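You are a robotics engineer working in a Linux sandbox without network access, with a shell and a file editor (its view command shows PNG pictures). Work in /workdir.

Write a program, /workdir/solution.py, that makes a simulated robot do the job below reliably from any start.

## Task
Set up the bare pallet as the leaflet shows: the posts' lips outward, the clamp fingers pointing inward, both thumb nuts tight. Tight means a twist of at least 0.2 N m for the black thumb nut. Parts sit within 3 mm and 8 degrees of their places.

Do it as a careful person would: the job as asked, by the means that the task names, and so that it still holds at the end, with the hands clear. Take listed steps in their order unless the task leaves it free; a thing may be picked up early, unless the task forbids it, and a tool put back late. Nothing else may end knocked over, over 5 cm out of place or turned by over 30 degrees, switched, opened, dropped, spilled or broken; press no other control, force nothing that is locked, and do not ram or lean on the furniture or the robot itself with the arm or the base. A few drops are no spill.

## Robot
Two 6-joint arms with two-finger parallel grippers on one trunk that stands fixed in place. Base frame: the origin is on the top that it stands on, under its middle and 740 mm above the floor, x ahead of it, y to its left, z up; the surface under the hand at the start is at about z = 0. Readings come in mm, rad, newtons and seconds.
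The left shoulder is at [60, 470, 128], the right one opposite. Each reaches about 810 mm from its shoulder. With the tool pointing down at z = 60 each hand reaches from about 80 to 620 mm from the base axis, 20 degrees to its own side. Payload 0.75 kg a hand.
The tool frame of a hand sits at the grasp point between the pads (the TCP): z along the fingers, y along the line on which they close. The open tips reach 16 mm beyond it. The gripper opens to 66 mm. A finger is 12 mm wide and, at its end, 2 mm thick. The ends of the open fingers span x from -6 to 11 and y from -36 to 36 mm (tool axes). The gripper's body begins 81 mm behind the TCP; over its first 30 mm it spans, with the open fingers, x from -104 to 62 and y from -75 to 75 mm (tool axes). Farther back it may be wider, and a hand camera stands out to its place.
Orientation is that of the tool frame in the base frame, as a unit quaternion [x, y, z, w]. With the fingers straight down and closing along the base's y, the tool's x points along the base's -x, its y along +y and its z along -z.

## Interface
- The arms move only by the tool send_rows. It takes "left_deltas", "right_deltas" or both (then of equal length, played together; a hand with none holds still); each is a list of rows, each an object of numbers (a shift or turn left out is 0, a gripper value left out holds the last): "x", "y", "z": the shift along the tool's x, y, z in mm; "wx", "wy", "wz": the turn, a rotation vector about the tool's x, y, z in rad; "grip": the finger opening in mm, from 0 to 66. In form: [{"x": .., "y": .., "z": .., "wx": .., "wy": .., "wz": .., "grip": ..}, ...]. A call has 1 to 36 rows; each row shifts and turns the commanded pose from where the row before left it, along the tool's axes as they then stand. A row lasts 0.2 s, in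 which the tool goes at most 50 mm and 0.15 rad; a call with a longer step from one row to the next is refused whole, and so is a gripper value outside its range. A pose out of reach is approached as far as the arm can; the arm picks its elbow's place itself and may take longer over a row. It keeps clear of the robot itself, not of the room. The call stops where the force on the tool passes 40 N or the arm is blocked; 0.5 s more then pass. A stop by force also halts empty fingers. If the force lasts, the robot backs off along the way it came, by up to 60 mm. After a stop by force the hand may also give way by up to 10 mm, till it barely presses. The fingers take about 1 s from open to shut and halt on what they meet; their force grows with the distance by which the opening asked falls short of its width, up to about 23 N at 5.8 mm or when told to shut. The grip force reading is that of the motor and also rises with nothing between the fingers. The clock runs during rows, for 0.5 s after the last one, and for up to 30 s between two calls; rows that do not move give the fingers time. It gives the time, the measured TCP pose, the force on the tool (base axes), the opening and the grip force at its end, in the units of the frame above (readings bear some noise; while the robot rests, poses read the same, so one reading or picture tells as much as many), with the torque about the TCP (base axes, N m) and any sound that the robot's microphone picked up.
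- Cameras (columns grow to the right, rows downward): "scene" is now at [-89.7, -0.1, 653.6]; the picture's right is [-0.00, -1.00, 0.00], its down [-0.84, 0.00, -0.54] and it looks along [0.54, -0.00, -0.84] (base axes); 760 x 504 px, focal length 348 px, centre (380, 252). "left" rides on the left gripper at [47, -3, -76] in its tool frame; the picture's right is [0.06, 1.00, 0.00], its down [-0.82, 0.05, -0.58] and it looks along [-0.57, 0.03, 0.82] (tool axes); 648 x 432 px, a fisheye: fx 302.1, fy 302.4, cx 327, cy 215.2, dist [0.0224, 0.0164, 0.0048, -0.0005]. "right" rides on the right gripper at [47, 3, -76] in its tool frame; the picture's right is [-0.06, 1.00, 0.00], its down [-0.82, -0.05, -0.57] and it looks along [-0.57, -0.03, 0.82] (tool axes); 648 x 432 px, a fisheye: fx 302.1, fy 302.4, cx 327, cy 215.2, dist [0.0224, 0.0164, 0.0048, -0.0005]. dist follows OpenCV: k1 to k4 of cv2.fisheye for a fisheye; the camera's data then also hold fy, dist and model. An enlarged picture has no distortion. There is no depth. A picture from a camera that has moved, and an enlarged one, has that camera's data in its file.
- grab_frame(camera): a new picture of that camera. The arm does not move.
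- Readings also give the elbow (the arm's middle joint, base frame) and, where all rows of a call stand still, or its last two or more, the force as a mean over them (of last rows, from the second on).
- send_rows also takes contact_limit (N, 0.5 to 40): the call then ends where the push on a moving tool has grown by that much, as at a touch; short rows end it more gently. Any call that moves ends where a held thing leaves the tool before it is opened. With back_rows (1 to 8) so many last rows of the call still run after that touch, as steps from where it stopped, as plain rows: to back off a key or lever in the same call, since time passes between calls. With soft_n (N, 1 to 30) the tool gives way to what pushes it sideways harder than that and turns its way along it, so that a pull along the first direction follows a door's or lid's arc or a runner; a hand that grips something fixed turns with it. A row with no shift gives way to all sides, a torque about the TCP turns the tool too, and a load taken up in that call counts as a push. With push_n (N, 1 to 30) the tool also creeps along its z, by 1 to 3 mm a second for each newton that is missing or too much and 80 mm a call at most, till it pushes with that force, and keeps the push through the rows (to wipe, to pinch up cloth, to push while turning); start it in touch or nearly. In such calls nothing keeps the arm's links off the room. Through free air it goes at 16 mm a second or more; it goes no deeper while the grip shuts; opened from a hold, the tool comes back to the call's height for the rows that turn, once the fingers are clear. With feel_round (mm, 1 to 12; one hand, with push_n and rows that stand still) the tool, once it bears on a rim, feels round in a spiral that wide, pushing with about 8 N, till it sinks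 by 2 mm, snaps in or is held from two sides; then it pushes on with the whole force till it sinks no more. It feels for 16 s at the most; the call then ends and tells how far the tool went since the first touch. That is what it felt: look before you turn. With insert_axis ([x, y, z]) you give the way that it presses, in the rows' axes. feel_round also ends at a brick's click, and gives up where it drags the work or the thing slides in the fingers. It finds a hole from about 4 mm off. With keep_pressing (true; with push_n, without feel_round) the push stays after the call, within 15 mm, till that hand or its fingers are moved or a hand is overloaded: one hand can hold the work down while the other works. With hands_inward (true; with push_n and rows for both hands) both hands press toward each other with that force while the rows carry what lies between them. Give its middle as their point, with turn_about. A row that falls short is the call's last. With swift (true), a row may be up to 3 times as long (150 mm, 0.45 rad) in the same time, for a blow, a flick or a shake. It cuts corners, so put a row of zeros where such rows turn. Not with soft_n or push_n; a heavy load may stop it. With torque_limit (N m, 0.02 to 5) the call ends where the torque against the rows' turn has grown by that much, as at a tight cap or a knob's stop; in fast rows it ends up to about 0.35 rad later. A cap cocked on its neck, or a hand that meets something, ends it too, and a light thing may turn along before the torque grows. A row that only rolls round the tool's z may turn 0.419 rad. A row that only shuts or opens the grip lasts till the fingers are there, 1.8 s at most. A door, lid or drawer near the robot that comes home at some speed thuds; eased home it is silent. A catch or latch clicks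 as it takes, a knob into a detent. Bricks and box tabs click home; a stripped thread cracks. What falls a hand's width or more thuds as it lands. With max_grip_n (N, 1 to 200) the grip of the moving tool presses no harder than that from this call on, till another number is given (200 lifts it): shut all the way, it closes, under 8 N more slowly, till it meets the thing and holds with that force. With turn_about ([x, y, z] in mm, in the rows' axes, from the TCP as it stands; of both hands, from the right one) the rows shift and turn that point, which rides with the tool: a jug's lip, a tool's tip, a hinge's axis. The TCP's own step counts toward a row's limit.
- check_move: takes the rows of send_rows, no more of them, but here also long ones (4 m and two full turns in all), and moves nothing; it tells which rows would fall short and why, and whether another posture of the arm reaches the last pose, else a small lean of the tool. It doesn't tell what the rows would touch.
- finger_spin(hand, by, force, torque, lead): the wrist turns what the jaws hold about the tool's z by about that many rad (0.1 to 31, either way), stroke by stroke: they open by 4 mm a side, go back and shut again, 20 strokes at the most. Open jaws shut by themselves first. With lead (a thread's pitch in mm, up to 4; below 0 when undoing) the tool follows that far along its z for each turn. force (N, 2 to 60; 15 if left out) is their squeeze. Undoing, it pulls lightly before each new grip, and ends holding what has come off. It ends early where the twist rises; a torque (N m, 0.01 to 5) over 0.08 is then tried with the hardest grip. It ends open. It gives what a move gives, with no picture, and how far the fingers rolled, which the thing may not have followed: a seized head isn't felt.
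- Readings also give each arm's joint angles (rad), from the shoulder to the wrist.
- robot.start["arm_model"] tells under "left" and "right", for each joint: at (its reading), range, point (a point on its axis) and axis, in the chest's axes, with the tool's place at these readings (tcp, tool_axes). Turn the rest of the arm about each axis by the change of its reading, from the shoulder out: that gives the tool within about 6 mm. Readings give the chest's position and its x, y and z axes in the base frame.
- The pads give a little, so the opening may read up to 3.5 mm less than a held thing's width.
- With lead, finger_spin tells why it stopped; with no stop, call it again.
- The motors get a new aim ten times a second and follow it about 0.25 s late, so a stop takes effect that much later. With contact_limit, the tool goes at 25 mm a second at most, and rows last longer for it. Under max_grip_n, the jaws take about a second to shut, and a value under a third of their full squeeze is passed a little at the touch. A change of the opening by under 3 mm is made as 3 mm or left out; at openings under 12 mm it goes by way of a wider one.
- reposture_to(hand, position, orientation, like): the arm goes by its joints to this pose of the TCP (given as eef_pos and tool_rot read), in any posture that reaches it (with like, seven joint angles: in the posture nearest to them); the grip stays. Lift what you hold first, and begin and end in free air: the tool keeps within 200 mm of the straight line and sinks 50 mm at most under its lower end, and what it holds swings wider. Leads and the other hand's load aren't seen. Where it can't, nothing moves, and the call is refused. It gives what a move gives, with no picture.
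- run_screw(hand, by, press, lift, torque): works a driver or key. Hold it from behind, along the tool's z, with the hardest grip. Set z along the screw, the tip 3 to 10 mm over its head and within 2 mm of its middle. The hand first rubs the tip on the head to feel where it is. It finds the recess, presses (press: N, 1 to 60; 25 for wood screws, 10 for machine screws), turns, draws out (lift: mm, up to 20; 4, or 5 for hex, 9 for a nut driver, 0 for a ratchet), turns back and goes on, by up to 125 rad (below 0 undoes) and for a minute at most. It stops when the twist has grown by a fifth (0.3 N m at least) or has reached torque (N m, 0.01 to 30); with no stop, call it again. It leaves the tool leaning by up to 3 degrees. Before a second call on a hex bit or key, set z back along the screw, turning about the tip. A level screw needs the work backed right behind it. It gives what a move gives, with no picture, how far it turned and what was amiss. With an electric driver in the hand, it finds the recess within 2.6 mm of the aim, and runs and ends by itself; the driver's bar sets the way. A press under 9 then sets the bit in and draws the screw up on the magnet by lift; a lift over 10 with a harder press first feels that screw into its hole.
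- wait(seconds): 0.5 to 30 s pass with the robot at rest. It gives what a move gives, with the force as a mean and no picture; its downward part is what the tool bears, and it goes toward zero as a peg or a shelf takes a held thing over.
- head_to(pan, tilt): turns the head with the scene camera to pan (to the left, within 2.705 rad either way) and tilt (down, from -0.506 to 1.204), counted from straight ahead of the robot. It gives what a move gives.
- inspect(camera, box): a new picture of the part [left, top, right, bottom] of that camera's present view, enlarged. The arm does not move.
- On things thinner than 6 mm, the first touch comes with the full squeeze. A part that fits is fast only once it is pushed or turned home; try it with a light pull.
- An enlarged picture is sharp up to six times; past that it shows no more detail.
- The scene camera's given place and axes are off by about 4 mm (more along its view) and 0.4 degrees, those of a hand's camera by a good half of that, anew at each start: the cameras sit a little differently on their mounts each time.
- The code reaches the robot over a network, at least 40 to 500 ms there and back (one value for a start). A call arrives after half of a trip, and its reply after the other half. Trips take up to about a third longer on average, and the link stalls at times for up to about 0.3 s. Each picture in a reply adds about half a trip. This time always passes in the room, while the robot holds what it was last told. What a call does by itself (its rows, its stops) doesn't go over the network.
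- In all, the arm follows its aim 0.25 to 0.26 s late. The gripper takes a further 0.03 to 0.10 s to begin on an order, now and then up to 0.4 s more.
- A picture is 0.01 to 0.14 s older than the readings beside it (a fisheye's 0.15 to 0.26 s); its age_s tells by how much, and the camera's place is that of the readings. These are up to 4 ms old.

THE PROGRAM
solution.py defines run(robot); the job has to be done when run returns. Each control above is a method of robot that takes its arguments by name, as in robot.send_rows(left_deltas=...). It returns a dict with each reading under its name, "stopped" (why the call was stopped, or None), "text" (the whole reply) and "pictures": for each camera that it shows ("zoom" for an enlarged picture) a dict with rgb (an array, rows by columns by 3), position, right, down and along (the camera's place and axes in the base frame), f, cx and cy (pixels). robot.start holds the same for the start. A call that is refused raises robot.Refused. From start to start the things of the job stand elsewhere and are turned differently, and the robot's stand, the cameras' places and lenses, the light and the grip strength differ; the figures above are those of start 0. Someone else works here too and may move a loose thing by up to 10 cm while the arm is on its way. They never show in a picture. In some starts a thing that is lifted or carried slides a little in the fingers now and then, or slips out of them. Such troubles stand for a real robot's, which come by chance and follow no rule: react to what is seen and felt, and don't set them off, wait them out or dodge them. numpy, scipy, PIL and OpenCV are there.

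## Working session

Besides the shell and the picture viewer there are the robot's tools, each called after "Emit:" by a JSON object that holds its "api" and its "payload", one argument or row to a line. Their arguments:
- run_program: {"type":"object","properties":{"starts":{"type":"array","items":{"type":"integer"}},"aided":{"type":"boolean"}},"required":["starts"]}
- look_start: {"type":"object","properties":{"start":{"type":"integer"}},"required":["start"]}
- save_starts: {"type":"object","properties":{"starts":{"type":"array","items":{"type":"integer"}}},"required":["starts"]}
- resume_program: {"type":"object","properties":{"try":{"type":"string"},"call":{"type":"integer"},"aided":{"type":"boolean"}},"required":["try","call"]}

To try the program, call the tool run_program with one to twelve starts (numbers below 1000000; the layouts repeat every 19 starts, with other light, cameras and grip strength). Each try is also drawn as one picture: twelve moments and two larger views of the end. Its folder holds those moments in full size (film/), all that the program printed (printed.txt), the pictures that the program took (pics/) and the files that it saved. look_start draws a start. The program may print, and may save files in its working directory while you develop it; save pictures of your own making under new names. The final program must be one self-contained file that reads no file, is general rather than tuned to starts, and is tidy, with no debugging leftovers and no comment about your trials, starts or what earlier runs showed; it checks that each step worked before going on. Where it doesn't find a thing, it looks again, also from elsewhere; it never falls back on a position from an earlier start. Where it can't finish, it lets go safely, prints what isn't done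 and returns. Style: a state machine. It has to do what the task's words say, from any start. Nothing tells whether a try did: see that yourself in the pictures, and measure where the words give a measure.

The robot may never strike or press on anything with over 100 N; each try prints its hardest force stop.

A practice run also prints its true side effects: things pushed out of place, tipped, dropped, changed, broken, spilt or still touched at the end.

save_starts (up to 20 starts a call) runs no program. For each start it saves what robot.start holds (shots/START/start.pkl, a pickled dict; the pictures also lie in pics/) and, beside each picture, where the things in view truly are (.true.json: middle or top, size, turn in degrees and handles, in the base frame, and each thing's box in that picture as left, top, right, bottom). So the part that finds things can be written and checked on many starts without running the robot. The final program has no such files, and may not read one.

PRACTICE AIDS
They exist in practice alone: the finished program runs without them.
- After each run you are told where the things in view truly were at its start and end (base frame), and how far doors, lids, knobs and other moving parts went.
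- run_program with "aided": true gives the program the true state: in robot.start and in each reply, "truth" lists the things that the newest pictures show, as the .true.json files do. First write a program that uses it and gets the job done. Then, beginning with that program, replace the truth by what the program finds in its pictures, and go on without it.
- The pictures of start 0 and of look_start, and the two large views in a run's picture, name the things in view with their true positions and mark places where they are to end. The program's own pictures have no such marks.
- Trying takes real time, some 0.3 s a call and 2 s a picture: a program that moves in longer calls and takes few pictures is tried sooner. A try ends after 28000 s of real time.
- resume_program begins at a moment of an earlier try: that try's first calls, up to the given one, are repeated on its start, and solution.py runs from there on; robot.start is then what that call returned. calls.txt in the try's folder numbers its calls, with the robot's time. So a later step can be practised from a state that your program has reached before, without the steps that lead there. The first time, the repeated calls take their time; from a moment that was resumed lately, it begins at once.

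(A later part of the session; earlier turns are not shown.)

```bash
cd /workdir; cat src/p2_vision.py
```

```text
# ------------------------------------------------------------------ fitting shapes to pictures

class View:
    """A picture with its lens; 'pose' is the best estimate of the camera's pose."""

    def __init__(self, picture):
        self.rgb = picture['rgb']
        u, _, vt = np.linalg.svd(np.array([picture['right'], picture['down'], picture['along']]).T)
        self.read = pose(u @ vt, picture['position'])
        self.pose = self.read
        self.focal = np.array([picture['f'], picture.get('fy', picture['f'])])
        self.centre = np.array([picture['cx'], picture['cy']]) - 0.5
        self.bend = picture.get('dist')
        self.size = np.array(self.rgb.shape[1::-1])
        self.image = cv2.GaussianBlur(self.rgb.astype(np.float32), (0, 0), 0.8)
        self.blockers = []        # (shape, pose) of the robot's own parts in the picture
        self._slopes = None

    @property
    def eye(self):
        return self.pose[:3, 3]

    def _bent(self, angle):
        a2, k = angle * angle, self.bend
        return 1 + a2 * (k[0] + a2 * (k[1] + a2 * (k[2] + a2 * k[3])))

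    def project(self, points):
        p = (np.atleast_2d(points) - self.eye) @ self.pose[:3, :3]
        if self.bend is None:
            return p[:, :2] / np.maximum(p[:, 2:], 1e-3) * self.focal + self.centre
        r = norm(p[:, :2], axis=1) + 1e-9
        angle = np.minimum(np.arctan2(r, p[:, 2]), 1.5)
        return p[:, :2] * (angle * self._bent(angle) / r)[:, None] * self.focal + self.centre

    def rays(self, pixels):
        m = (np.atleast_2d(pixels) - self.centre) / self.focal
        if self.bend is None:
            return unit(np.c_[m, np.ones(len(m))]) @ self.pose[:3, :3].T
        r = norm(m, axis=1) + 1e-9
        angle = r
        for _ in range(10):
            angle = r / self._bent(angle)
        return np.c_[m * (np.sin(angle) / r)[:, None], np.cos(angle)] @ self.pose[:3, :3].T

    def at_height(self, pixels, z):
        rays = self.rays(pixels)
        return self.eye + rays * ((z - self.eye[2]) / np.minimum(rays[:, 2], -1e-3))[:, None]

    def shows(self, pixels, margin=3):
        inside = ((pixels >= margin) & (pixels < self.size - 1 - margin)).all(-1)
        return inside if self.bend is None else inside & (norm(pixels - self.centre, axis=-1) < 335)

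    def scale(self, point):
        """Pixels to a mm at that point."""
        return self.focal[0] / norm(point - self.eye)

    def colours(self, pixels):
        pixels = pixels.astype(np.float32)
        return cv2.remap(self.image, pixels[..., 0], pixels[..., 1], cv2.INTER_CUBIC, borderMode=cv2.BORDER_REPLICATE)

    @property
    def slopes(self):
        if self._slopes is None:
            smooth = cv2.GaussianBlur(self.image, (0, 0), 1.3)
            self._slopes = np.concatenate([cv2.Sobel(smooth, cv2.CV_32F, *d) / 8 for d in ((1, 0), (0, 1))], 2)
        return self._slopes


def stitched(tiles):
    """One view from equally enlarged parts of a picture, with their exposure evened out."""
    corners = np.rint([[tiles[0]['cy'] - tile['cy'], tiles[0]['cx'] - tile['cx']] for tile in tiles]).astype(int)
    rows, columns, _ = tiles[0]['rgb'].shape
    rgb = np.zeros((*(corners.max(0) + [rows, columns]), 3), np.float32)
    for tile, (y, x) in zip(tiles, corners):
        part = tile['rgb'].astype(np.float32)
        seams = [(rgb[y:y + rows, x - 1], part[:, 0])] if x else []
        seams += [(rgb[y - 1, x:x + columns], part[0])] if y else []
        gain = np.median(np.vstack([(old + 1) / (new + 1) for old, new in seams]), 0) if seams else 1
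        rgb[y:y + rows, x:x + columns] = part * gain
    return View({**tiles[0], 'rgb': rgb})


@dataclass
class Fit:
    pose: np.ndarray
    information: np.ndarray       # about the twist round the pivot, from the pictures alone
    share: float                  # of the clear edges that should show, the share that does
    count: int
    total: int
    faint_count: int
    faint_total: int


def visible_edges(shape, T, view, others=()):
    """The shape's edges that the view should show past the other (shape, pose) pairs."""
    edges = shape.edges(apply(inv(T), view.eye))
    points = apply(T, edges.points)
    keep = view.shows(view.project(points))
    dark = edges.signed & (edges.weights.sum(1) < -0.5) | edges.faint
    for other, U in (*others, *view.blockers):
        back = inv(U)
        eye, local = apply(back, view.eye), apply(back, points)
        if not (norm(np.cross(unit(local - eye), other.middle - eye), axis=1) < other.radius + 2).any():
            continue
        for solid in other.solids:
            if solid.material == 'white':
                keep &= (solid.crossed(eye, local, -1.0) > 1)
                continue
            entry = solid.crossed(eye, local, 0.6)
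            keep &= (entry > 1) & ~(dark & np.isfinite(entry) & (solid.material == 'black'))
    return edges[keep]


def outline_in(view, T, edges):
    """Pixels of the edge samples, and the outward normals in the picture."""
    pixels = view.project(apply(T, edges.points))
    tangents = unit(view.project(apply(T, edges.points + 0.2 * edges.tangents)) - pixels)
    normals = np.c_[-tangents[:, 1], tangents[:, 0]]
    outward = view.project(apply(T, edges.points + 0.2 * edges.outward)) - pixels
    return pixels, normals * np.where((normals * outward).sum(1) < 0, -1, 1)[:, None]


def find_steps(view, pixels, normals, edges, reach):
    """How far along each normal the picture steps as that edge should, and whether it does."""
    way = np.arange(-reach - 1.0, reach + 1.01, 0.5)
    profile = (view.colours(pixels[:, None] + way[None, :, None] * normals[:, None]) * edges.weights[:, None]).sum(2)
    step = profile[:, :-2] - profile[:, 2:]
    step = np.where(edges.signed[:, None], step, abs(step))
    way = way[1:-1]
    peak = np.zeros(step.shape, bool)
    peak[:, 1:-1] = (step[:, 1:-1] >= step[:, :-2]) & (step[:, 1:-1] > step[:, 2:])
    rank = np.sqrt(np.maximum(step, 0)) * peak * np.exp(-0.5 * (way / reach) ** 2)
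    best, row = rank.argmax(1).clip(1, len(way) - 2), np.arange(len(pixels))
    before, at, after = (step[row, best + k] for k in (-1, 0, 1))
    offset = way[best] + 0.25 * (before - after) / np.minimum(before - 2 * at + after, -1e-6)
    return offset, np.where(peak[row, best], at, 0)


def pixel_motion(view, points, pivot):
    """How the points' pixels move with a twist about the pivot (n x 2 x 6)."""
    base = view.project(points)
    by_shift = np.stack([(view.project(points + 0.05 * e) - base) / 0.05 for e in np.eye(3)], 2)
    by_turn = np.cross((points - pivot)[:, None], by_shift)
    return np.concatenate([by_turn, by_shift], 2)


def best_shift(view, T, edges, reach):
    """The shift in pixels at which the edges agree best with the picture, and how well (0 to 1)."""
    if len(edges) < 8:
        return np.zeros(2), 0.0
    edges, stride = edges[::max(1, len(edges) // 110)], min(max(1.5, reach / 16), 3.0)
    pixels, normals = outline_in(view, T, edges)
    way = np.arange(-math.ceil(reach / stride), math.ceil(reach / stride) + 1) * stride
    shifts = np.stack(np.meshgrid(way, way), -1).reshape(-1, 2)
    shifts = shifts[norm(shifts, axis=1) <= reach + stride / 2]
    at = np.rint(pixels[:, None] + shifts).astype(int).clip(0, view.size - 1)
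    weights = np.c_[edges.weights * normals[:, :1], edges.weights * normals[:, 1:]].astype(np.float32)
    step = -np.einsum('nsk,nk->ns', view.slopes[at[..., 1], at[..., 0]], weights)
    step = np.where(edges.signed[:, None], step, abs(step))
    worth = np.where(edges.faint, 0.5, 1.0)
    score = worth @ (np.maximum(step, 0) / (abs(step) + np.where(edges.faint, 2.0, 4.0)[:, None])) / worth.sum()
    return shifts[score.argmax()], float(score.max())


def slid(view, T, edges, shift, pivot, covariance):
    """The likeliest pose whose outline lies by that shift from the outline at T."""
    J = pixel_motion(view, apply(T, edges.points.mean(0, keepdims=True)), pivot)[0]
    return displaced(T, covariance @ J.T @ np.linalg.solve(J @ covariance @ J.T + 0.1 * np.eye(2), shift), pivot)


def fit_shape(shape, views, expected, covariance, start=None, others=(), pivot=None, reach=5.0):
    """Fits the shape's pose to the edges in the views, given an expected pose and its spread."""
    T = expected if start is None else start
    pivot = apply(expected, shape.middle) if pivot is None else pivot
    prior = inv(covariance)
    information, tally = np.zeros((6, 6)), np.zeros((2, 2))
    reaches = [r for r in (12.0, 8.0, 5.0, 3.5) if r <= reach] + [2.5, 2.0, 1.5]
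    for index, r in enumerate(reaches):
        if index % 2 == 0:
            visible = [visible_edges(shape, T, view, others) for view in views]
        rows, offsets, trust, tally = [], [], [], np.zeros((2, 2))
        for view, edges in zip(views, visible):
            if not len(edges):
                continue
            pixels, normals = outline_in(view, T, edges)
            offset, step = find_steps(view, pixels, normals, edges, r)
            found = step > np.where(edges.faint, 2.5, 3.5)
            if (~edges.faint).sum() > 15:             # a faint edge is easily taken for a clear one nearby
                found &= ~edges.faint | (abs(offset) < 4)
            for faint in (0, 1):
                kind = edges.faint == faint
                tally[faint] += (found & kind & (abs(offset) < 1.2)).sum(), kind.sum()
            J = np.einsum('ni,nij->nj', normals, pixel_motion(view, apply(T, edges.points), pivot))
            rows.append(J[found])
            offsets.append(offset[found])
            trust.append((np.minimum(step / 10, 1) * np.where(edges.faint, 0.5, 1.0))[found])
        if not rows:
            break
        J, offset, trust = np.vstack(rows), np.concatenate(offsets), np.concatenate(trust)
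        away, change = twist_between(expected, T, pivot), np.zeros(6)
        for _ in range(4):
            weight = trust / (1 + ((offset - J @ change) / (0.3 * r)) ** 2)
            information = J.T @ (J * weight[:, None])
            change = np.linalg.solve(information + prior, J.T @ (weight * offset) - prior @ away)
        T = displaced(T, change, pivot)
    shares = tally[:, 0] / np.maximum(tally[:, 1], 1)
    return Fit(T, information, shares[0], *tally.ravel())


def search_shape(shape, view, expected, covariance, reach, turns=(0.0,), others=(), pivot=None):
    """Like fit_shape, but first tries shifts of up to 'reach' pixels and turns about the vertical."""
    pivot = apply(expected, shape.middle) if pivot is None else pivot
    best, start = -1.0, expected
    for turn in turns:
        T = displaced(expected, np.r_[0, 0, turn, 0, 0, 0], pivot)
        edges = visible_edges(shape, T, view, others)
        shift, score = best_shift(view, T, edges, reach)
        if score > max(best, 0):
            best, start = score, slid(view, T, edges, shift, pivot, covariance)
    return fit_shape(shape, [view], expected, covariance, start, others, pivot, np.clip(1.5 * view.scale(apply(start, shape.middle)), 5, 12))


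def merit(fit):
    """How well a fitted shape explains the picture, up to 1."""
    return (fit.count + 0.5 * fit.faint_count) / (fit.total + 0.5 * fit.faint_total + 4)


def fit_held(shape, view, hand, held, others, reach):
    """Fits a gripped shape. It is taken to have slid or swung in the fingers only where the picture clearly says so."""
    axes = np.kron(np.eye(2), hand[:3, :3])
    snug, loose = (axes @ spread(np.array([0.5, swing, 0.5]) * DEG, [slide, 0.7, slide]) @ axes.T for swing, slide in ((1.5, 1.5), (4, 5)))
    best = fit_shape(shape, [view], hand @ held, snug, others=others, reach=8)
    to_beat = merit(best) + 0.13
    for swing in (0, -7, 7, -14, 14, -22, 22, -32, 32):
        if to_beat < 0.88:
            T = hand @ displaced(held, np.r_[0, swing * DEG, 0, 0, 0, 0], np.array([PAD_MIDDLE, 0, TIP - 6]))
            fit = search_shape(shape, view, T, loose, reach, others=others)
            fit = fit_shape(shape, [view], T, loose, fit.pose, others)
            worth = merit(fit) - 0.3 * norm(rotvec(fit.pose[:3, :3].T @ (hand @ held)[:3, :3]))
            if worth > to_beat:
                best, to_beat = fit, worth
    return best
```

```bash
cd /workdir; cat src/p3_arm.py
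```

```text
# ------------------------------------------------------------------ the robot

UPPER_ARM, FOREARM, HAND_LENGTH = 305.94, 300.0, 199.7
ELBOW_BEND = math.atan2(60, 300)
EASY_REACH = 595.0                # of the wrist, from the shoulder
JOINTS_LOW = np.array([-2.6, -1.7, ELBOW_BEND + 0.22, -2.6, 0.25, -2.95])
JOINTS_HIGH = np.array([2.6, 1.2, 2.95, 2.6, 2.17, 2.95])
JOINTS_USUAL = np.array([0.8, 0.4, 1.1, 0.0, 1.5, 0.0])
FRICTION = np.array([4.0, 12.0, 8.0, 4.0, 5.0, 4.5]) / 1000     # how far a joint trails its aim
DITHER = np.array([6.0, 15.0, -12.0, 5.0, 7.0, 6.0]) / 1000
RUN_UP = FRICTION * [3.5, 0, 3.5, 3.5, 3.5, 3.5]                # after which it surely trails
SAG = np.array([0.0, 7.0, 0.0, 0.0, 0.0, 0.0]) / 1000           # how far it rests off its aim
WIDE_OPEN = 66.0
BENCH_MIDDLE = np.array([350.0, 0.0, 30.0])
ERROR_SPREAD = np.r_[np.array([0.7, 0.6, 0.7, 2, 2, 2]) * DEG, np.full(6, 0.1 * DEG),
                     np.full(3, 0.2 * DEG), np.full(3, 3.0), np.full(3, 0.25 * DEG), np.full(3, 1.5)]


class Trouble(Exception):
    """A step did not work out."""


class Stopped(Trouble):
    """A move ended early, or was refused."""


class Rig:
    """The link to the robot, with its latest readings."""

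    def __init__(self, robot):
        self.robot, self.readings = robot, dict(robot.start)
        self.arms = [Arm(self, 'left'), Arm(self, 'right')]

    def call(self, control, **arguments):
        try:
            reply = getattr(self.robot, control)(**arguments)
        except self.robot.Refused as refusal:
            raise Stopped(f'{control} was refused: {refusal}') from refusal
        self.readings.update(reply)
        return reply

    def picture(self, camera, window=None):
        if window is None:
            return View(self.call('grab_frame', camera=camera)['pictures'][camera])
        return View(self.call('inspect', camera=camera, box=[round(float(b)) for b in window])['pictures']['zoom'])

    def panorama(self, fine=False):
        """One large picture of the bench, put together from enlarged parts of the head camera's view."""
        width, lefts, tops = (190, (0, 190, 380, 570), (63, 189, 315)) if fine else (285, (0, 237, 474), (63, 252))
        tiles = [self.call('inspect', camera='scene', box=[x, y, x + width, y + width * 504 // 760])['pictures']['zoom']
                 for y in tops for x in lefts]
        return stitched(tiles)


class Arm:
    """One arm: its kinematics, what is known of its errors, and its moves.

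    Joints are given as the motors read them. The errors (joint offsets and gains, a shift of the
    base and one of the hand) turn them into the hand's true pose; a Kalman filter learns them.
    """

    def __init__(self, rig, name):
        self.rig, self.name = rig, name
        self.side = 1 if name == 'left' else -1
        self.shoulder = np.add(rig.readings['chest position'], rig.readings['arm_model'][name]['point'][1])
        self.errors, self.doubt = np.zeros(24), np.diag(ERROR_SPREAD ** 2)
        self.lens = rig.picture(name)
        self.joints = self.inverse(self.read_pose())
        self.aim = self.forward(self.joints - SAG)
        self.read_mount = self.mount = inv(self.read_pose()) @ self.lens.read
        self.settled = False

    def reading(self, what):
        return self.rig.readings[f'{self.name}_{what}']

    def read_pose(self):
        return pose(Rotation.from_quat(self.reading('tool_rot')).as_matrix(), self.reading('eef_pos'))

    @property
    def opening(self):
        return self.reading('opening')

    # ---- kinematics

    def elbow(self, q):
        return self.shoulder + rot_z(-self.side * q[0]) @ rot_y(q[1] + ELBOW_BEND)[:, 2] * UPPER_ARM

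    def forward(self, q):
        R = rot_z(-self.side * q[0]) @ rot_y(q[1] + q[2])
        wrist = self.elbow(q) + R[:, 2] * FOREARM
        R = R @ rot_z(-self.side * q[3]) @ rot_y(q[4]) @ rot_z(-self.side * q[5])
        return pose(R, wrist + R[:, 2] * HAND_LENGTH)

    def inverse(self, T):
        """The joints for one pose or for a stack of poses. Out of reach, the elbow comes out straight."""
        x, y, z = (T[..., :3, 3] - HAND_LENGTH * T[..., :3, 2] - self.shoulder).T
        heading = np.arctan2(y, x)
        bend = np.arccos(np.clip((x * x + y * y + z * z - UPPER_ARM ** 2 - FOREARM ** 2) / (2 * UPPER_ARM * FOREARM), -1, 1))
        lean = np.arctan2(np.hypot(x, y), z) - np.arctan2(FOREARM * np.sin(bend), UPPER_ARM + FOREARM * np.cos(bend))
        M = np.swapaxes(Rotation.from_euler('ZY', np.stack([heading, lean + bend], -1)).as_matrix(), -1, -2) @ T[..., :3, :3]
        return np.stack([-self.side * heading, lean - ELBOW_BEND, bend + ELBOW_BEND,
                         -self.side * np.arctan2(M[..., 1, 2], M[..., 0, 2]), np.arccos(np.clip(M[..., 2, 2], -1, 1)),
                         -self.side * np.arctan2(M[..., 2, 1], -M[..., 2, 0])], -1)

    def pose_at(self, q, errors=None):
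        e = self.errors if errors is None else errors
        T = self.forward(q + e[:6] + e[6:12] * (q - JOINTS_USUAL)) @ pose(rot(e[18:21]), e[21:])
        return displaced(T, e[12:18], BENCH_MIDDLE)

    def joints_for(self, T):
        e = self.errors
        q = self.inverse(inv(displaced(np.eye(4), e[12:18], BENCH_MIDDLE)) @ T @ inv(pose(rot(e[18:21]), e[21:])))
        q = (q - e[:6] + e[6:12] * JOINTS_USUAL) / (1 + e[6:12])
        q[..., 5] = wrapped(q[..., 5])
        return q

    def raised(self, T, height):
        """The pose (or stack of poses) so much higher, drawn toward the shoulder where that is out of reach."""
        T = T.copy()
        T[..., 2, 3] += height
        wrist = T[..., :3, 3] - HAND_LENGTH * T[..., :3, 2] - self.shoulder
        share = np.sqrt(np.maximum(EASY_REACH ** 2 - wrist[..., 2:] ** 2, 0)) / norm(wrist[..., :2], axis=-1, keepdims=True)
        T[..., :2, 3] -= wrist[..., :2] * np.maximum(1 - share, 0)
        return T

    @property
    def pose(self):
        return self.pose_at(self.joints)

    # ---- seeing

    def look(self, at=None, span=0.0):
        """A picture from the hand's camera; with 'at', an enlarged one of 'span' mm round that point."""
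        window = None
        if at is not None:
            self.lens.pose = self.pose @ self.mount
            half = np.clip(self.lens.scale(at) * span / 2, 45, 180)
            middle = self.lens.project(at)[0].clip(half, self.lens.size - half)
            window = np.r_[middle - half, middle + half]
        view = self.rig.picture(self.name, window)
        self._take_joints(self.inverse(view.read @ inv(self.read_mount)))
        self.place_view(view)
        return view

    def place_view(self, view):
        view.pose = self.pose @ self.mount
        view.blockers = [(fingers(self.opening + 2), self.pose)]

    def _take_joints(self, q):
        self.joints = q
        if self.settled:
            self.aim = self.forward(q - SAG)

    def find_fingertips(self):
        """Learns where the camera sits on the hand from the open fingers' outline."""
        view = self.look(apply(self.pose, [0, 0, 5]), 82)
        view.pose, view.blockers = self.read_mount, []
        shape, loose = fingertips(self.opening), spread(0.01 * DEG, 3.0)
        fit = search_shape(shape, view, np.eye(4), loose, 50)
        fit = fit_shape(shape, [view], np.eye(4), loose, fit.pose, reach=12)
        if fit.share > 0.6:
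            self.mount = inv(fit.pose) @ self.read_mount
        return fit.share > 0.6

    def sensitivity(self):
        """How the hand's twist about its grasp point depends on each of the errors."""
        T, steps = self.pose, np.diag(ERROR_SPREAD / 100)
        return np.stack([twist_between(T, self.pose_at(self.joints, self.errors + step), T[:3, 3]) / step.sum()
                         for step in steps], 1)

    def calibrate(self, view, pallet, others):
        """Learns from where the pallet shows in the view. Tells whether it showed clearly."""
        for _ in range(3):
            H, pivot = self.sensitivity(), self.pose[:3, 3]
            expected = H @ self.doubt @ H.T + H[:, :6] @ H[:, :6].T * 0.0005 ** 2 + spread(0.04 * DEG, 0.2)
            turn, shift = (math.sqrt(np.trace(part)) for part in (expected[:3, :3], expected[3:, 3:]))
            start, rough = pallet, shift > 4
            if rough:
                turns = np.linspace(-2, 2, 7) * turn / 1.7
                start = search_shape(PALLET, view, pallet, expected, 35, turns, others, pivot).pose
            reach = 12 if rough else 4 + shift * view.scale(pivot)
            fit = fit_shape(PALLET, [view], pallet, 4 * expected, start, others, pivot, reach)
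            twist = twist_between(fit.pose, pallet, pivot)
            surprise = twist @ np.linalg.solve(expected, twist)
            if fit.count < (120 if rough else 25) or fit.share < 0.62 or surprise > 150:
                return False
            self.errors = self.errors + self.doubt @ H.T @ np.linalg.solve(expected, twist)
            if norm(twist[:3]) < 0.7 * DEG:
                break
            self.place_view(view)
        weight = 4 * fit.information @ inv(expected @ (4 * fit.information) + np.eye(6))
        self.doubt = self.doubt - self.doubt @ H.T @ weight @ H @ self.doubt
        self._take_joints(self.joints_for(pallet @ inv(fit.pose) @ view.pose @ inv(self.mount)))
        self.place_view(view)
        return True

    # ---- moving

    def _rows(self, aims):
        rows = []
        for aim in aims:
            step = inv(self.aim) @ aim
            turn = rotvec(step[:3, :3])
            count = 1 + int(max(norm(step[:3, 3]) / 49, norm(turn) / 0.148))
            for k in range(count):
                shift = rot(-turn * k / count) @ step[:3, 3] / count
                rows.append(dict(zip(('x', 'y', 'z', 'wx', 'wy', 'wz'), np.r_[shift, turn / count].tolist())))
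            self.aim = aim
        return rows

    def use(self, control, **arguments):
        """Calls a control that moves this arm by its own rules."""
        try:
            return self.rig.call(control, **arguments)
        finally:
            self.aim, self.settled = self.read_pose(), False
            self.joints = self.inverse(self.aim)

    def send(self, path, grip=None, **options):
        """Plays the joint aims of the path, one a row."""
        rows = self._rows([self.forward(q - SAG) for q in path])
        if grip is not None:
            rows[0]['grip'] = float(grip)
        aim = self.aim
        for first in range(0, len(rows), 36):
            reply = self.use('send_rows', **{f'{self.name}_deltas': rows[first:first + 36]}, **options)
            if reply['stopped']:
                raise Stopped(reply['stopped'])
        self.aim = aim
        self.doubt[:6, :6] += np.eye(6) * (0.015 * DEG) ** 2
        return reply

    def joint_line(self, a, b, pace):
        """Joints from a to b, easing in and out, at up to 'pace' mm a row."""
        probes = [self.forward(a + (b - a) * k / 4) for k in range(5)]
        length = max(max(norm(B[:3, 3] - A[:3, 3]) / pace, norm(rotvec(A[:3, :3].T @ B[:3, :3])) / 0.14)
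                     for A, B in zip(probes, probes[1:]))
        share = np.linspace(0, 1, 3 + int(5 * length))[1:]
        return list(a + np.outer(share - 0.25 * np.sin(2 * math.pi * share) / (2 * math.pi), b - a))

    def straight_line(self, a, T, pace):
        """Joints that take the hand straight from where joints a put it to T."""
        A = self.pose_at(a)
        twist = twist_between(A, T, A[:3, 3])
        count = 1 + int(max(norm(twist[3:]) / pace, norm(twist[:3]) / (0.006 * pace)))
        return [self.joints_for(displaced(A, twist * (k + 1) / count, A[:3, 3])) for k in range(count)]

    def follow(self, path, dither=0.0, grip=None, **options):
        """Follows the joints of the path, leading each by its friction.

        With dither, the joints then swing ever less about the last place, which frees them from
        their friction and leaves the hand there within a fraction of a millimetre.
        """
        steps = np.diff([self.joints, *path], axis=0)
        aims = [q + FRICTION * np.tanh(step / 0.001) for q, step in zip(path, steps)]
        if dither:
            sizes = np.linspace(dither, 0.4, 6 + 2 * round(2 * dither))
            aims += [path[-1] + DITHER * size * (-1) ** k for k, size in enumerate(sizes)] + [path[-1]]
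        reply = self.send(aims + aims[-1:] * (2 if dither else 3), grip, **options)
        if dither:
            self.settled = True
            self._take_joints(self.joints)
        return reply

    def glide(self, T, pace=12.0, dither=0.0, grip=None, **options):
        return self.follow(self.straight_line(self.joints, T, pace), dither, grip, **options)

    def lower(self, T, height, lag=0.0):
        """Comes down to T from that height, each joint from one side. Returns the joints wanted.

        The joints then trail alike each time, and a press can follow without drifting sideways.
        """
        end = self.joints_for(T)
        way = end - self.joints_for(lifted(T, height))
        start = end - np.where(way > -0.002, 1, -1) * np.maximum(abs(way), RUN_UP)
        self.follow([*np.linspace(self.joints, start + lag, 4)[1:], *np.linspace(start, end, 6)[1:] + lag])
        return end

    def set_grip(self, opening, **options):
        aim, settled = self.aim, self.settled
        reply = self.use('send_rows', **{f'{self.name}_deltas': [{'grip': float(opening)}]}, **options)
        if not reply['stopped']:
            self.aim, self.settled = aim, settled
        return reply

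    def relax(self):
        """Makes the present pose the commanded one, so that the hand does not spring when it lets go."""
        self.use('reposture_to', hand=self.name, position=self.reading('eef_pos'), orientation=self.reading('tool_rot'),
                 like=self.reading('joint angles'))

    def press_down(self, rows, force, **options):
        """Lets the hand creep straight down till it pushes with that force."""
        way = -self.pose[2, :3]
        return self.use('send_rows', **{f'{self.name}_deltas': [{}] * min(rows, 36)}, push_n=force, insert_axis=way.tolist(), **options)

    def roll(self, by, step, **options):
        """Turns the last joint alone by that angle about the tool's z, and holds still for a row."""
        count = 1 + int(abs(by) / step)
        aim = self.aim @ pose(rot_z(by))
        reply = self.use('send_rows', **{f'{self.name}_deltas': [{'wz': by / count}] * count + [{}]}, **options)
        if not reply['stopped']:
            self.aim = aim
        return reply
```

```bash
cd /workdir; cat src/p4_survey.py src/p5_plan.py
```

```text
# ------------------------------------------------------------------ what stands where on the bench

BENCH_LEVEL = 128.0               # the brightness to which the bare bench is scaled in a survey
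BENCH_NEAR, BENCH_SIDE = -40.0, 600.0
MAST = Shape([drum(62, 0, 15, 'black'), box(-42, 42, -42, 42, 0, 60, 'black', 50),
              Solid(oblong(-15, 35, -25, 25, 0), oblong(-150, -100, -25, 25, 400), 'black', 50)])
ARM_BASE = Shape([drum(112, 0, 22, 'black'), drum(80, 0, 125, 'black'), box(-200, 0, -80, 80, 0, 100, 'black', 50)])


@dataclass(eq=False)
class Thing:
    kind: Kind
    pose: np.ndarray
    seat: np.ndarray = None       # the place in the pallet's frame that it has been fitted to
    held: np.ndarray = None       # its pose in the hand's frame, while it is gripped
    tight: bool = False

    @property
    def middle(self):
        return apply(self.pose, self.kind.shape.middle)


def resting(kind, down, turn=0.0, place=(0, 0, 0)):
    """The pose in which that direction of the kind points down, with its middle over the place."""
    R = rot_z(turn) @ (rot_x(math.pi) if down[2] > 0.5 else rot(np.cross(down, -UP) * math.pi / 2))
    middle, lowest = R @ kind.shape.middle, -(kind.shape.corners @ down).max()
    return pose(R, np.subtract(place, [middle[0], middle[1], lowest]))


def turns_of(kind, down, step):
    """The turns about the vertical that differ for a thing that rests so."""
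    if kind.round and abs(down[2]) > 0.5:
        return [0.0]
    return np.arange(0, math.pi / 2 if kind is BLOCK else 2 * math.pi, step)


class Spots:
    """Where a view shows each colour that the parts are spotted by. Also sets the view's white balance."""

    def __init__(self, view):
        self.view, self.step = view, max(1, round(1.5 * view.scale(view.at_height(view.size / 2, 0)[0])))
        small = view.image[::self.step, ::self.step]
        rows, columns = np.indices(small.shape[:2]) * self.step
        self.ground = view.at_height(np.c_[columns.ravel(), rows.ravel()], 0).reshape(small.shape)
        self.inside = (self.ground[..., 0] > BENCH_NEAR) & (abs(self.ground[..., 1]) < BENCH_SIDE)
        self.inside &= ~self.covered(view.blockers)
        level = np.median(small[self.inside & (self.ground[..., 0] < 600)], 0)
        r, g, b = np.moveaxis(small / level, 2, 0)
        view.image *= (BENCH_LEVEL / level).astype(np.float32)
        grey = (r + g + b) / 3
        around = cv2.medianBlur(np.clip(100 * grey, 1, 255).astype(np.uint8), 41) / 100
        self.masks = {'blue': (b > 1.8 * r) & (b > 1.3 * g) & (b > 0.3), 'green': (g > 1.5 * r) & (g > 1.3 * b) & (g > 0.25),
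                      'red': (r > 2 * g) & (r > 2 * b) & (r > 0.4), 'brass': (r > 2 * b) & (g > 1.6 * b) & (r < 2 * g) & (r > 0.25)}
        neutral = np.maximum(r, b) < 1.3 * np.minimum(r, b)
        self.masks.update(slate=neutral & (abs(grey - 0.55) < 0.11), white=neutral & (grey > 1.2),
                          plain=neutral & (abs(grey / around - 1) > 0.17))
        self.masks.update(black=neutral & (grey < 0.52), metal=neutral & (grey > 0.42))
        self.bare = neutral & (abs(grey - 0.95) < 0.27)

    def covered(self, items, grow=3):
        """The pixels that the (shape, pose) pairs cover."""
        mask = np.zeros(self.inside.shape, np.uint8)
        for shape, T in items:
            for solid in shape.solids:
                corners = (self.view.project(apply(T, solid.corners)) / self.step).clip(-5000, 5000)
                cv2.fillConvexPoly(mask, cv2.convexHull(np.rint(corners).astype(np.int32)), 1)
        return cv2.dilate(mask, np.ones((2 * grow + 1,) * 2, np.uint8)) > 0

    def agreement(self, shape, T):
        """The share of the shape's picture that has its material's colour, for the worst material."""
        outlines = [np.rint(self.view.project(apply(T, s.corners)) / self.step).astype(np.int32) for s in shape.solids]
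        low = np.maximum(np.vstack(outlines).min(0), 0)
        high = np.minimum(np.vstack(outlines).max(0) + 1, self.inside.shape[::-1])
        if (high <= low).any():
            return 0.0
        materials = sorted({solid.material for solid in shape.solids})
        labels = np.zeros((high - low)[::-1], np.uint8)
        for k in np.argsort([-norm(apply(T, solid.middle) - self.view.eye) for solid in shape.solids]):
            cv2.fillConvexPoly(labels, cv2.convexHull(outlines[k] - low), 1 + materials.index(shape.solids[k].material))
        shares = []
        for k, material in enumerate(materials):
            core = cv2.erode((labels == k + 1).astype(np.uint8), np.ones((3, 3), np.uint8), borderValue=0) > 0
            shares.append((self.masks[material][low[1]:high[1], low[0]:high[0]][core].sum() + 5) / (core.sum() + 5))
        return min(shares)

    def strongest(self, mask, size):
        """The pixel round which the mask is densest, over about 'size' mm, and how dense it is there."""
        density = cv2.GaussianBlur(mask.astype(np.float32), (0, 0), size / 1.6)
        _, most, _, where = cv2.minMaxLoc(density)
        return np.array(where) * float(self.step), most

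    def patches(self, cue, smallest, within=True):
        """The ground points under each patch of that colour."""
        count, labels, stats, _ = cv2.connectedComponentsWithStats((self.masks[cue] & self.inside & within).astype(np.uint8))
        return [self.ground[labels == k] for k in range(1, count) if stats[k, cv2.CC_STAT_AREA] > smallest]


class Bench:
    """What is known of the bench. The pallet, as first seen from the head, fixes the frame."""

    def __init__(self, shoulders):
        self.robot = [(MAST, np.eye(4))] + [(ARM_BASE, pose(None, (*s[:2], 0))) for s in shoulders]
        self.pallet = self.head_camera = self.leaflet = None
        self.wall = 900.0
        self.things = []
        self.refuted = []         # (kind, place) where a closer look found no such thing

    def fixtures(self):
        return self.robot + ([] if self.leaflet is None else [(LEAFLET, self.leaflet)])

    def others(self, but=None):
        return [(PALLET, self.pallet)] + [(t.kind.shape, t.pose) for t in self.things if t is not but and t.held is None]

    def missing(self, kind):
        return (len(kind.seats) or 2) - sum(t.kind is kind for t in self.things)

    def floor_under(self, point):
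        """The height of what would bear a thing at that point."""
        bearers = [(PALLET, self.pallet, PALLET_TOP)]
        bearers += [(BLOCK.shape, t.pose, BLOCK_TOP) for t in self.things if t.kind is BLOCK]
        return max([top for shape, T, top in bearers if shape.solids[0].distance(apply(inv(T), [[*point[:2], 10]]))[0] < 0] + [0.0])

    # ---- from the head

    def survey(self, view):
        """Brings all up to date from a view of the whole bench. Tells whether the pallet showed."""
        if self.head_camera is not None:
            view.pose = self.head_camera
        if not self.find_pallet(view, Spots(view)):
            return False
        spots = Spots(view)
        self.find_furniture(spots)
        for thing in [t for t in self.things if t.seat is None and t.held is None]:
            if self.presence(view, thing) < 0.5:
                self.things.remove(thing)
        self.search(spots)
        return True

    def presence(self, view, thing):
        """How clearly the view shows the thing where it is thought to be."""
        near = spread([0.5 * DEG, 0.5 * DEG, 3 * DEG], [3, 3, 0.5])
        return merit(fit_shape(thing.kind.shape, [view], thing.pose, near, others=self.others(thing)))

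    def find_pallet(self, view, spots):
        others = self.others()[1:]
        for guess in self.pallet_guesses(view, spots):
            on_bench = spread([0.001 * DEG, 0.001 * DEG, 3 * DEG], [10, 10, 0.01])
            start = search_shape(PALLET, view, guess, on_bench, 20, np.linspace(-2, 2, 5) * DEG, others).pose
            fit = fit_shape(PALLET, [view], guess, on_bench, start, others, reach=8)
            if self.head_camera is None:
                seen = fit_shape(PALLET, [view], fit.pose, spread(0.5 * DEG, 4), pivot=view.eye, reach=8)
                if seen.share > 0.7:
                    view.pose = self.head_camera = fit.pose @ inv(seen.pose) @ view.pose
                    fit.share = seen.share
            if fit.share > 0.7:
                for thing in self.things:
                    thing.pose = thing.pose if thing.seat is None else fit.pose @ inv(self.pallet) @ thing.pose
                self.pallet = fit.pose
                return True
        return False

    def pallet_guesses(self, view, spots):
        if self.pallet is not None:
            yield self.pallet
        for patch in sorted(spots.patches('white', 4000), key=lambda points: points[:, 0].mean()):
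            top = view.eye + (patch - view.eye) * (1 - PALLET_TOP / view.eye[2])
            middle, sides, angle = cv2.minAreaRect(top[:, :2].astype(np.float32))
            for turn in (0, 180):
                R = rot_z((angle + turn + 90 * (sides[1] > sides[0])) * DEG)
                yield pose(R, np.r_[middle, PALLET_TOP] - R[:, 0] * PALLET.middle[0])

    def find_furniture(self, spots):
        """Finds the wall behind the bench and the foot of the leaflet."""
        x = spots.ground[..., 0]
        for near in np.arange(self.pallet[0, 3] + 150, 1000, 5):
            strip = spots.inside & (abs(x - near) < 5)
            if not strip.any() or spots.bare[strip].mean() < 0.15:
                self.wall = near
                break
        behind = ~spots.covered([(PALLET, self.pallet)]) & (x > self.pallet[0, 3]) & (x < self.wall)
        white = np.vstack(spots.patches('white', 250, behind) or [np.zeros((0, 3))])[:, :2]
        bins = np.rint(white[:, 1] / 10)
        foot = np.array([white[bins == k][white[bins == k, 0].argmin()] for k in np.unique(bins)])
        if len(foot) > 25:
            nearest = foot[np.argsort(foot[:, 0])[:len(foot) * 2 // 3]]
            sideways, forward = cv2.fitLine(nearest[:, ::-1].astype(np.float32), cv2.DIST_L1, 0, 0.01, 0.01).ravel()[:2]
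            R = rot_z(-math.atan(forward / sideways))
            foot, front = foot @ R[:2, :2], np.median(nearest @ R[:2, 0])
            span = foot[abs(foot[:, 0] - front) < 12, 1]
            self.leaflet = pose(R @ rot_y(LEAFLET_LEAN), R @ [front, (span.min() + span.max()) / 2, 0])

    # ---- from any camera

    def search(self, spots):
        """Looks for the missing things: first on the bare bench, then on the pallet and blocks too."""
        free = spots.inside & (spots.ground[..., 0] < self.wall - 15) & ~spots.covered(self.fixtures(), 2)
        for thorough, cue in [(False, cue) for cue in ('slate', *COLOURS, 'plain')] + [(True, 'plain')]:
            kinds = [kind for kind in (BLOCK, *PARTS) if kind.cue == cue]
            if not any(map(self.missing, kinds)):
                continue
            known = [item for item in self.others() if item[0] not in (PALLET, BLOCK.shape) or cue in ('slate', 'plain') and not thorough]
            mask = spots.masks[cue] & free & ~spots.covered(known)
            size, least = (25, 0.5) if cue == 'slate' else (8, 0.45) if thorough else (5, 0.15)
            for _ in range(40):
                pixel, density = spots.strongest(mask, size)
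                if density < least or not any(map(self.missing, kinds)):
                    break
                thing = self.identify(spots, kinds, pixel)
                if thing and self.missing(thing.kind):
                    self.things.append(thing)
                    mask &= ~spots.covered([(thing.kind.shape, thing.pose)])
                cv2.circle(mask.view(np.uint8), tuple(int(p / spots.step) for p in pixel), size + 2, 0, -1)

    def poses_at(self, view, kind, pixel):
        """The poses in which a thing of that kind could rest with its middle at the pixel."""
        for floor in (0.0, BLOCK_TOP, PALLET_TOP)[:1 if kind is BLOCK else 3]:
            for down in kind.rests:
                foot = floor + (kind.shape.corners[:, 2].min() if floor and down[2] < 0 else 0.0)     # a peg is in a hole
                x, y, _ = view.at_height(pixel, apply(resting(kind, down), kind.shape.middle)[2] + foot)[0]
                if kind is BLOCK or self.floor_under((x, y)) == floor:
                    for turn in turns_of(kind, down, (6 if kind is BLOCK else 15) * DEG):
                        yield resting(kind, down, turn, (x, y, foot))

    def identify(self, spots, kinds, pixel):
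        """The thing of one of these kinds that best explains the picture round the pixel, if any does."""
        view = spots.view
        place = view.at_height(pixel, 20)[0]
        others = [(shape, T) for shape, T in self.others() if norm(apply(T, shape.middle) - place) < shape.radius + 110]
        loose, fits = spread([1 * DEG, 1 * DEG, 15 * DEG], [20, 20, 0.7]), []
        for kind in kinds:
            if sum(kind is k and norm(p[:2] - place[:2]) < 25 for k, p in self.refuted) > 1:
                continue
            reach, trials = view.scale(place) * (30 if kind is BLOCK else 16), []
            for T in self.poses_at(view, kind, pixel):
                edges = visible_edges(kind.shape, T, view, others)
                shift, score = best_shift(view, T, edges, reach)
                trials.append((score * len(edges) / (len(edges) + 15), T, edges, shift))
            for score, T, edges, shift in sorted(trials, key=lambda trial: -trial[0])[:6]:
                if score > 0.15:
                    start = slid(view, T, edges, shift, apply(T, kind.shape.middle), loose)
                    fit = fit_shape(kind.shape, [view], T, loose, start, others)
                    shown = (fit.total + fit.faint_total) / len(visible_edges(kind.shape, fit.pose, view) or [1])
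                    worth = merit(fit) * min(1, shown / 0.6) * min(1, spots.agreement(kind.shape, fit.pose) / 0.8)
                    fits.append((worth * (1 if T[2, 2] > 0.9 else 0.96), Thing(kind, fit.pose), fit))
        best, thing, fit = max(fits, key=lambda found: found[0], default=(0, None, None))
        if DEBUG is not None: DEBUG.append((pixel, fits))  #DBG
        return thing if best > 0.63 else None
DEBUG = None  #DBG


# ------------------------------------------------------------------ choosing grasps and places

MARGINS = (2, 4, 7, 11, 16)       # sideways room that is tested for
ROOM_COST = np.array([np.inf, 9.0, 3.0, 0.0])
TRAVEL_HEIGHT = 130.0             # of the lowest point of hand and load
RISE = 48.0                       # by which open fingers come clear of any part
LOOK_HEIGHT = 22.0                # over the mouth of a hole, from where the pallet is first sighted
STEEPEST = 56 * DEG
STAGE_COST = 8.0


def grid(*ranges):
    """Points that fill a box; each range is (from, to, count)."""
    return np.stack(np.meshgrid(*(np.linspace(*r) for r in ranges)), -1).reshape(-1, len(ranges))


def finger_points(opening):
    """Points along the long edges and the outer faces of the gripper's fingers."""
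    points = []
    for solid in fingers(opening).solids:
        back, front = solid.corners[:4], solid.corners[4:]
        count = 7 if front[0, 2] > 0 else 4
        for share in np.linspace(0, 1, count):
            section = back + share * (front - back)
            points += [section, (section + np.roll(section, 1, 0)) / 2]
    return np.vstack(points)


HAND_BODY = np.vstack([grid((-30, 30, 5), (-76, 76, 11), (-115, -81, 2)), grid((-104, -40, 5), (-30, 30, 5), (-150, -81, 3)),
                       grid((34, 64, 3), (-22, 22, 4), (-110, -66, 3)), grid((-45, 45, 3), (-45, 45, 3), (-250, -170, 3))])


@functools.lru_cache(maxsize=None)
def grasps_of(kind):
    """Hand poses in the kind's frame, and what each costs. Those in one row differ only by a spin of a round part."""
    rows, costs = [], []
    for grip in kind.grips:
        for depth, cost in ((7, 0.0), (3, 3.0)):
            for tilt in np.arange(48) * 7.5 * DEG:
                hands = [pose(rot_z(heading) @ rot_y(math.pi + tilt), grip) @ pose(None, (-PAD_MIDDLE, 0, depth - TIP))
                         for heading in kind.headings or np.arange(24) * 15 * DEG]
                rows += [hands] if kind.round else [[hand] for hand in hands]
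            costs += [cost] * (len(rows) - len(costs))
    return np.array(rows), np.array(costs)


class Relief:
    """The heights of all that stands on the bench, as a map."""
    CELL, CORNER, CELLS = 2.0, np.array([-260.0, -760.0]), (620, 760)

    def __init__(self, bench, but=None):
        items = bench.fixtures() + bench.others(but)
        heights = np.zeros(self.CELLS, np.float32)
        for corners in sorted((apply(T, s.corners) for shape, T in items for s in shape.solids), key=lambda c: c[:, 2].max()):
            cells = np.rint((corners[:, :2] - self.CORNER)[:, ::-1] / self.CELL * 16).astype(np.int32)
            cv2.fillConvexPoly(heights, cv2.convexHull(cells), float(corners[:, 2].max()), shift=4)
        heights[int((bench.wall - 15 - self.CORNER[0]) / self.CELL):] = 2000
        self.heights = heights
        self.levels = np.array([self.widened(margin) for margin in MARGINS])

    def widened(self, margin):
        size = 2 * round(margin / self.CELL) + 1
        return cv2.dilate(self.heights, cv2.getStructuringElement(cv2.MORPH_ELLIPSE, (size, size)))

    def cells(self, points):
        cells = np.rint((points[..., :2] - self.CORNER) / self.CELL).astype(int).clip(0, np.subtract(self.CELLS, 1))
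        return cells[..., 0], cells[..., 1]

    def room(self, hands, points, above, first):
        """For each hand pose, at how many of three margins from 'first' on its points stay 'above' all."""
        points = points @ np.swapaxes(hands[:, :3, :3], 1, 2) + hands[:, None, :3, 3]
        rows, columns = self.cells(points)
        return (self.levels[first:first + 3, rows, columns] + above < points[..., 2]).all(2).sum(0)

    def hand_room(self, hands, opening):
        return np.minimum(self.room(hands, finger_points(opening), 1.4, 0), self.room(hands, HAND_BODY, 9.0, 2))


def strain(q):
    """What a posture costs: much near the ends of the joints' ranges, and no end beyond them."""
    slack = np.minimum(q - JOINTS_LOW, JOINTS_HIGH - q)
    cost = 3 * (np.maximum(1 - slack / 0.3, 0) ** 2).sum(-1) + 0.5 * q[..., 3] ** 2 + 0.03 * q[..., 5] ** 2
    return np.where((slack > 0).all(-1) & (slack[..., 5] > 0.15), cost, np.inf)


def pointing_down(place, heading=0.0, lean=0.0):
    """A hand pose that faces that heading, with its fingers leaning forward by so much."""
    return pose(rot_z(heading) @ rot_y(math.pi - lean), place)


def parking(arm):
    return pointing_down((*(arm.shoulder[:2] + [270, 0]), 220))


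def route(arm, T, relief, load=None):
    """Joints that take the hand up, across and down to T, clear of all. 'load' is points in the hand's frame."""
    points = np.vstack([finger_points(WIDE_OPEN), HAND_BODY] + ([] if load is None else [load]))
    for extra, via in ((0, []), (50, []), (100, []), (50, [arm.joints_for(parking(arm))])):
        rises = [max(TRAVEL_HEIGHT + extra - apply(hand, points)[:, 2].min(), 0) for hand in (arm.pose, T)]
        up, down = ([arm.joints_for(arm.raised(hand, height) if height else hand) for height in np.linspace(0, rise, 2 + int(rise / 24))]
                    for hand, rise in zip((arm.pose, T), rises))
        stops = [up[-1], *via, down[-1]]
        across = [q for a, b in zip(stops, stops[1:]) for q in arm.joint_line(a, b, 42)]
        if relief.room(np.array([arm.pose_at(q) for q in across]), points, 15.0, 2).min() > 0:
            return up[1:] + across + down[-2::-1]
    raise Trouble('there is no clear way for the hand')


@dataclass
class Place:
    """Where a part can be put, and what it will still cost to seat it from there."""
    pose: np.ndarray
    seat: np.ndarray = None
    further: float = 0.0


class Planner:
    """Chooses how one loose part gets to a free seat: at once, or by way of a new grip on the bench."""

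    def __init__(self, arms, bench, thing, gap):
        self.arms, self.bench, self.thing, self.kind, self.gap = arms, bench, thing, thing.kind, gap
        self.opening = min(WIDE_OPEN, self.kind.width + 2 * gap)
        self.relief = Relief(bench, but=thing)
        self.grasps, self.grasp_costs = grasps_of(self.kind)
        self.seats = [Place(bench.pallet @ seat, seat) for seat in self.kind.seats
                      if not any(other.seat is seat for other in bench.things)]

    def costs(self, arm, grasps, T, rise, seating=False):
        """What each grasp costs with the part at T, from where it has to rise straight up by so much."""
        hands = (T @ grasps).reshape(-1, 4, 4)
        cost = np.full(len(hands), np.inf)
        keep = np.flatnonzero((-hands[:, 2, 2] > math.cos(STEEPEST)) & (abs(hands[:, 2, 1]) < 0.4))
        for height in (0.0, rise, None):
            if len(keep):
                above = (arm.raised(hands[keep], TRAVEL_HEIGHT + 40 - hands[keep, 2, 3]) if height is None
                         else hands[keep] + np.outer([0, 0, height, 0], [0, 0, 0, 1]))
                extra = strain(arm.joints_for(above))
                cost[keep] = extra if height == 0 else np.maximum(cost[keep], extra / (1 if height else 3))
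                keep = keep[np.isfinite(extra)]
        if len(keep):
            hands = hands[keep]
            cost[keep] += ROOM_COST[self.relief.hand_room(hands, self.opening)]
            cost[keep] += (np.arccos(-hands[:, 2, 2].clip(-1, 1)) / (25 * DEG)) ** 2 + 40 * hands[:, 2, 1] ** 2
            if seating:
                cost[keep] += 4 * np.maximum(1 - self.marks_in_sight(arm, hands) / 20, 0)
        return cost.reshape(grasps.shape[:2])

    def marks_in_sight(self, arm, hands):
        cameras = hands @ arm.mount
        marks = apply(self.bench.pallet, PALLET.marks[::7, :3]) - UP * self.kind.entry
        x, y, z = np.moveaxis((marks - cameras[:, None, :3, 3]) @ cameras[:, :3, :3], 2, 0)
        return ((abs(x) < 1.3 * z) & (abs(y) < 0.75 * z) & (z < 260)).sum(1)

    def place_costs(self, arm, grasps, place):
        seating = place.seat is not None
        return self.costs(arm, grasps, place.pose, max(RISE, seating * (self.kind.entry + LOOK_HEIGHT)), seating)

    def free_spots(self, count=14):
        """Bare spots on the bench, those first that both arms reach best."""
        spots = grid((100, 620, 27), (-440, 440, 45))
        cells = self.relief.cells(spots)
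        crowding = sum(self.relief.widened(radius)[cells] > 0 for radius in (52, 66))
        rank = np.max([norm(spots - arm.shoulder[:2], axis=1) for arm in self.arms], 0) + 40 * crowding
        rank[self.relief.widened(40)[cells] > 0] = np.inf
        chosen = []
        for spot in spots[np.argsort(rank)[:np.isfinite(rank).sum()]]:
            if len(chosen) < count and all(norm(spot - other) > 35 + 3 * len(chosen) for other in chosen):
                chosen.append(spot)
        return chosen

    def stages(self):
        """Places on the bench for a new grip. The part stands there, unless it is upside down now."""
        seating = [np.min([self.place_costs(arm, self.grasps, seat).min(1) for seat in self.seats], 0) for arm in self.arms]
        stages = []
        for down in self.kind.rests[1:2] if self.thing.pose[2, 2] < -0.5 else self.kind.rests[:1]:
            for spot in self.free_spots():
                for turn in turns_of(self.kind, down, 30 * DEG):
                    T = resting(self.kind, down, turn, (*spot, 0))
                    further = min((self.costs(arm, self.grasps, T, RISE).min(1) + rest + self.grasp_costs).min()
                                  for arm, rest in zip(self.arms, seating))
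                    stages.append(Place(T, None, STAGE_COST + self.kind.wobble + min(further, 40.0)))
        return sorted(stages, key=lambda place: place.further)

    def best_place(self, arm, grasps, spent, seat=True):
        """The cheapest (cost, row of grasps, spin, place), given what each row has cost so far."""
        best = (np.inf, 0, 0, None)
        if np.isfinite(spent).any():
            rows = np.flatnonzero(np.isfinite(spent))
            for kind_of_place in ('seats', 'stages') if seat else ('stages',):
                for place in getattr(self, kind_of_place) if best[0] > spent.min() + STAGE_COST else ():
                    if spent.min() + place.further < best[0]:
                        total = self.place_costs(arm, grasps[rows], place) + spent[rows, None] + place.further
                        row, spin = np.unravel_index(total.argmin(), total.shape)
                        best = min(best, (total[row, spin], rows[row], spin, place), key=lambda option: option[0])
        return best

    def pick(self, shunned):
        """The cheapest (cost, arm, grasp) by which to take the part. Hand poses like shunned ones cost more."""
        options = []
        for arm in self.arms:
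            here = self.costs(arm, self.grasps, self.thing.pose, RISE)
            for other, hand in shunned:
                if other is arm:
                    alike = np.einsum('rsij,ij->rs', (self.thing.pose @ self.grasps)[..., :3, :3], hand[:3, :3])
                    here += 1 + 4 * np.maximum(alike - 2, 0)
            cost, row, _, _ = self.best_place(arm, self.grasps, here.min(1) + self.grasp_costs)
            options.append((cost, arm, self.grasps[row, here[row].argmin()]))
        return min(options, key=lambda option: option[0])

    def put(self, arm, held, seat=True):
        """The cheapest place for the part as it is held (its pose in the hand's frame), or None."""
        spins = [pose(rot_z(turn)) for turn in (np.arange(24) * 15 * DEG if self.kind.round else [0.0])]
        _, _, spin, place = self.best_place(arm, np.array([[S @ inv(held) for S in spins]]), np.zeros(1), seat)
        return place and Place(place.pose @ spins[spin], place.seat)
```

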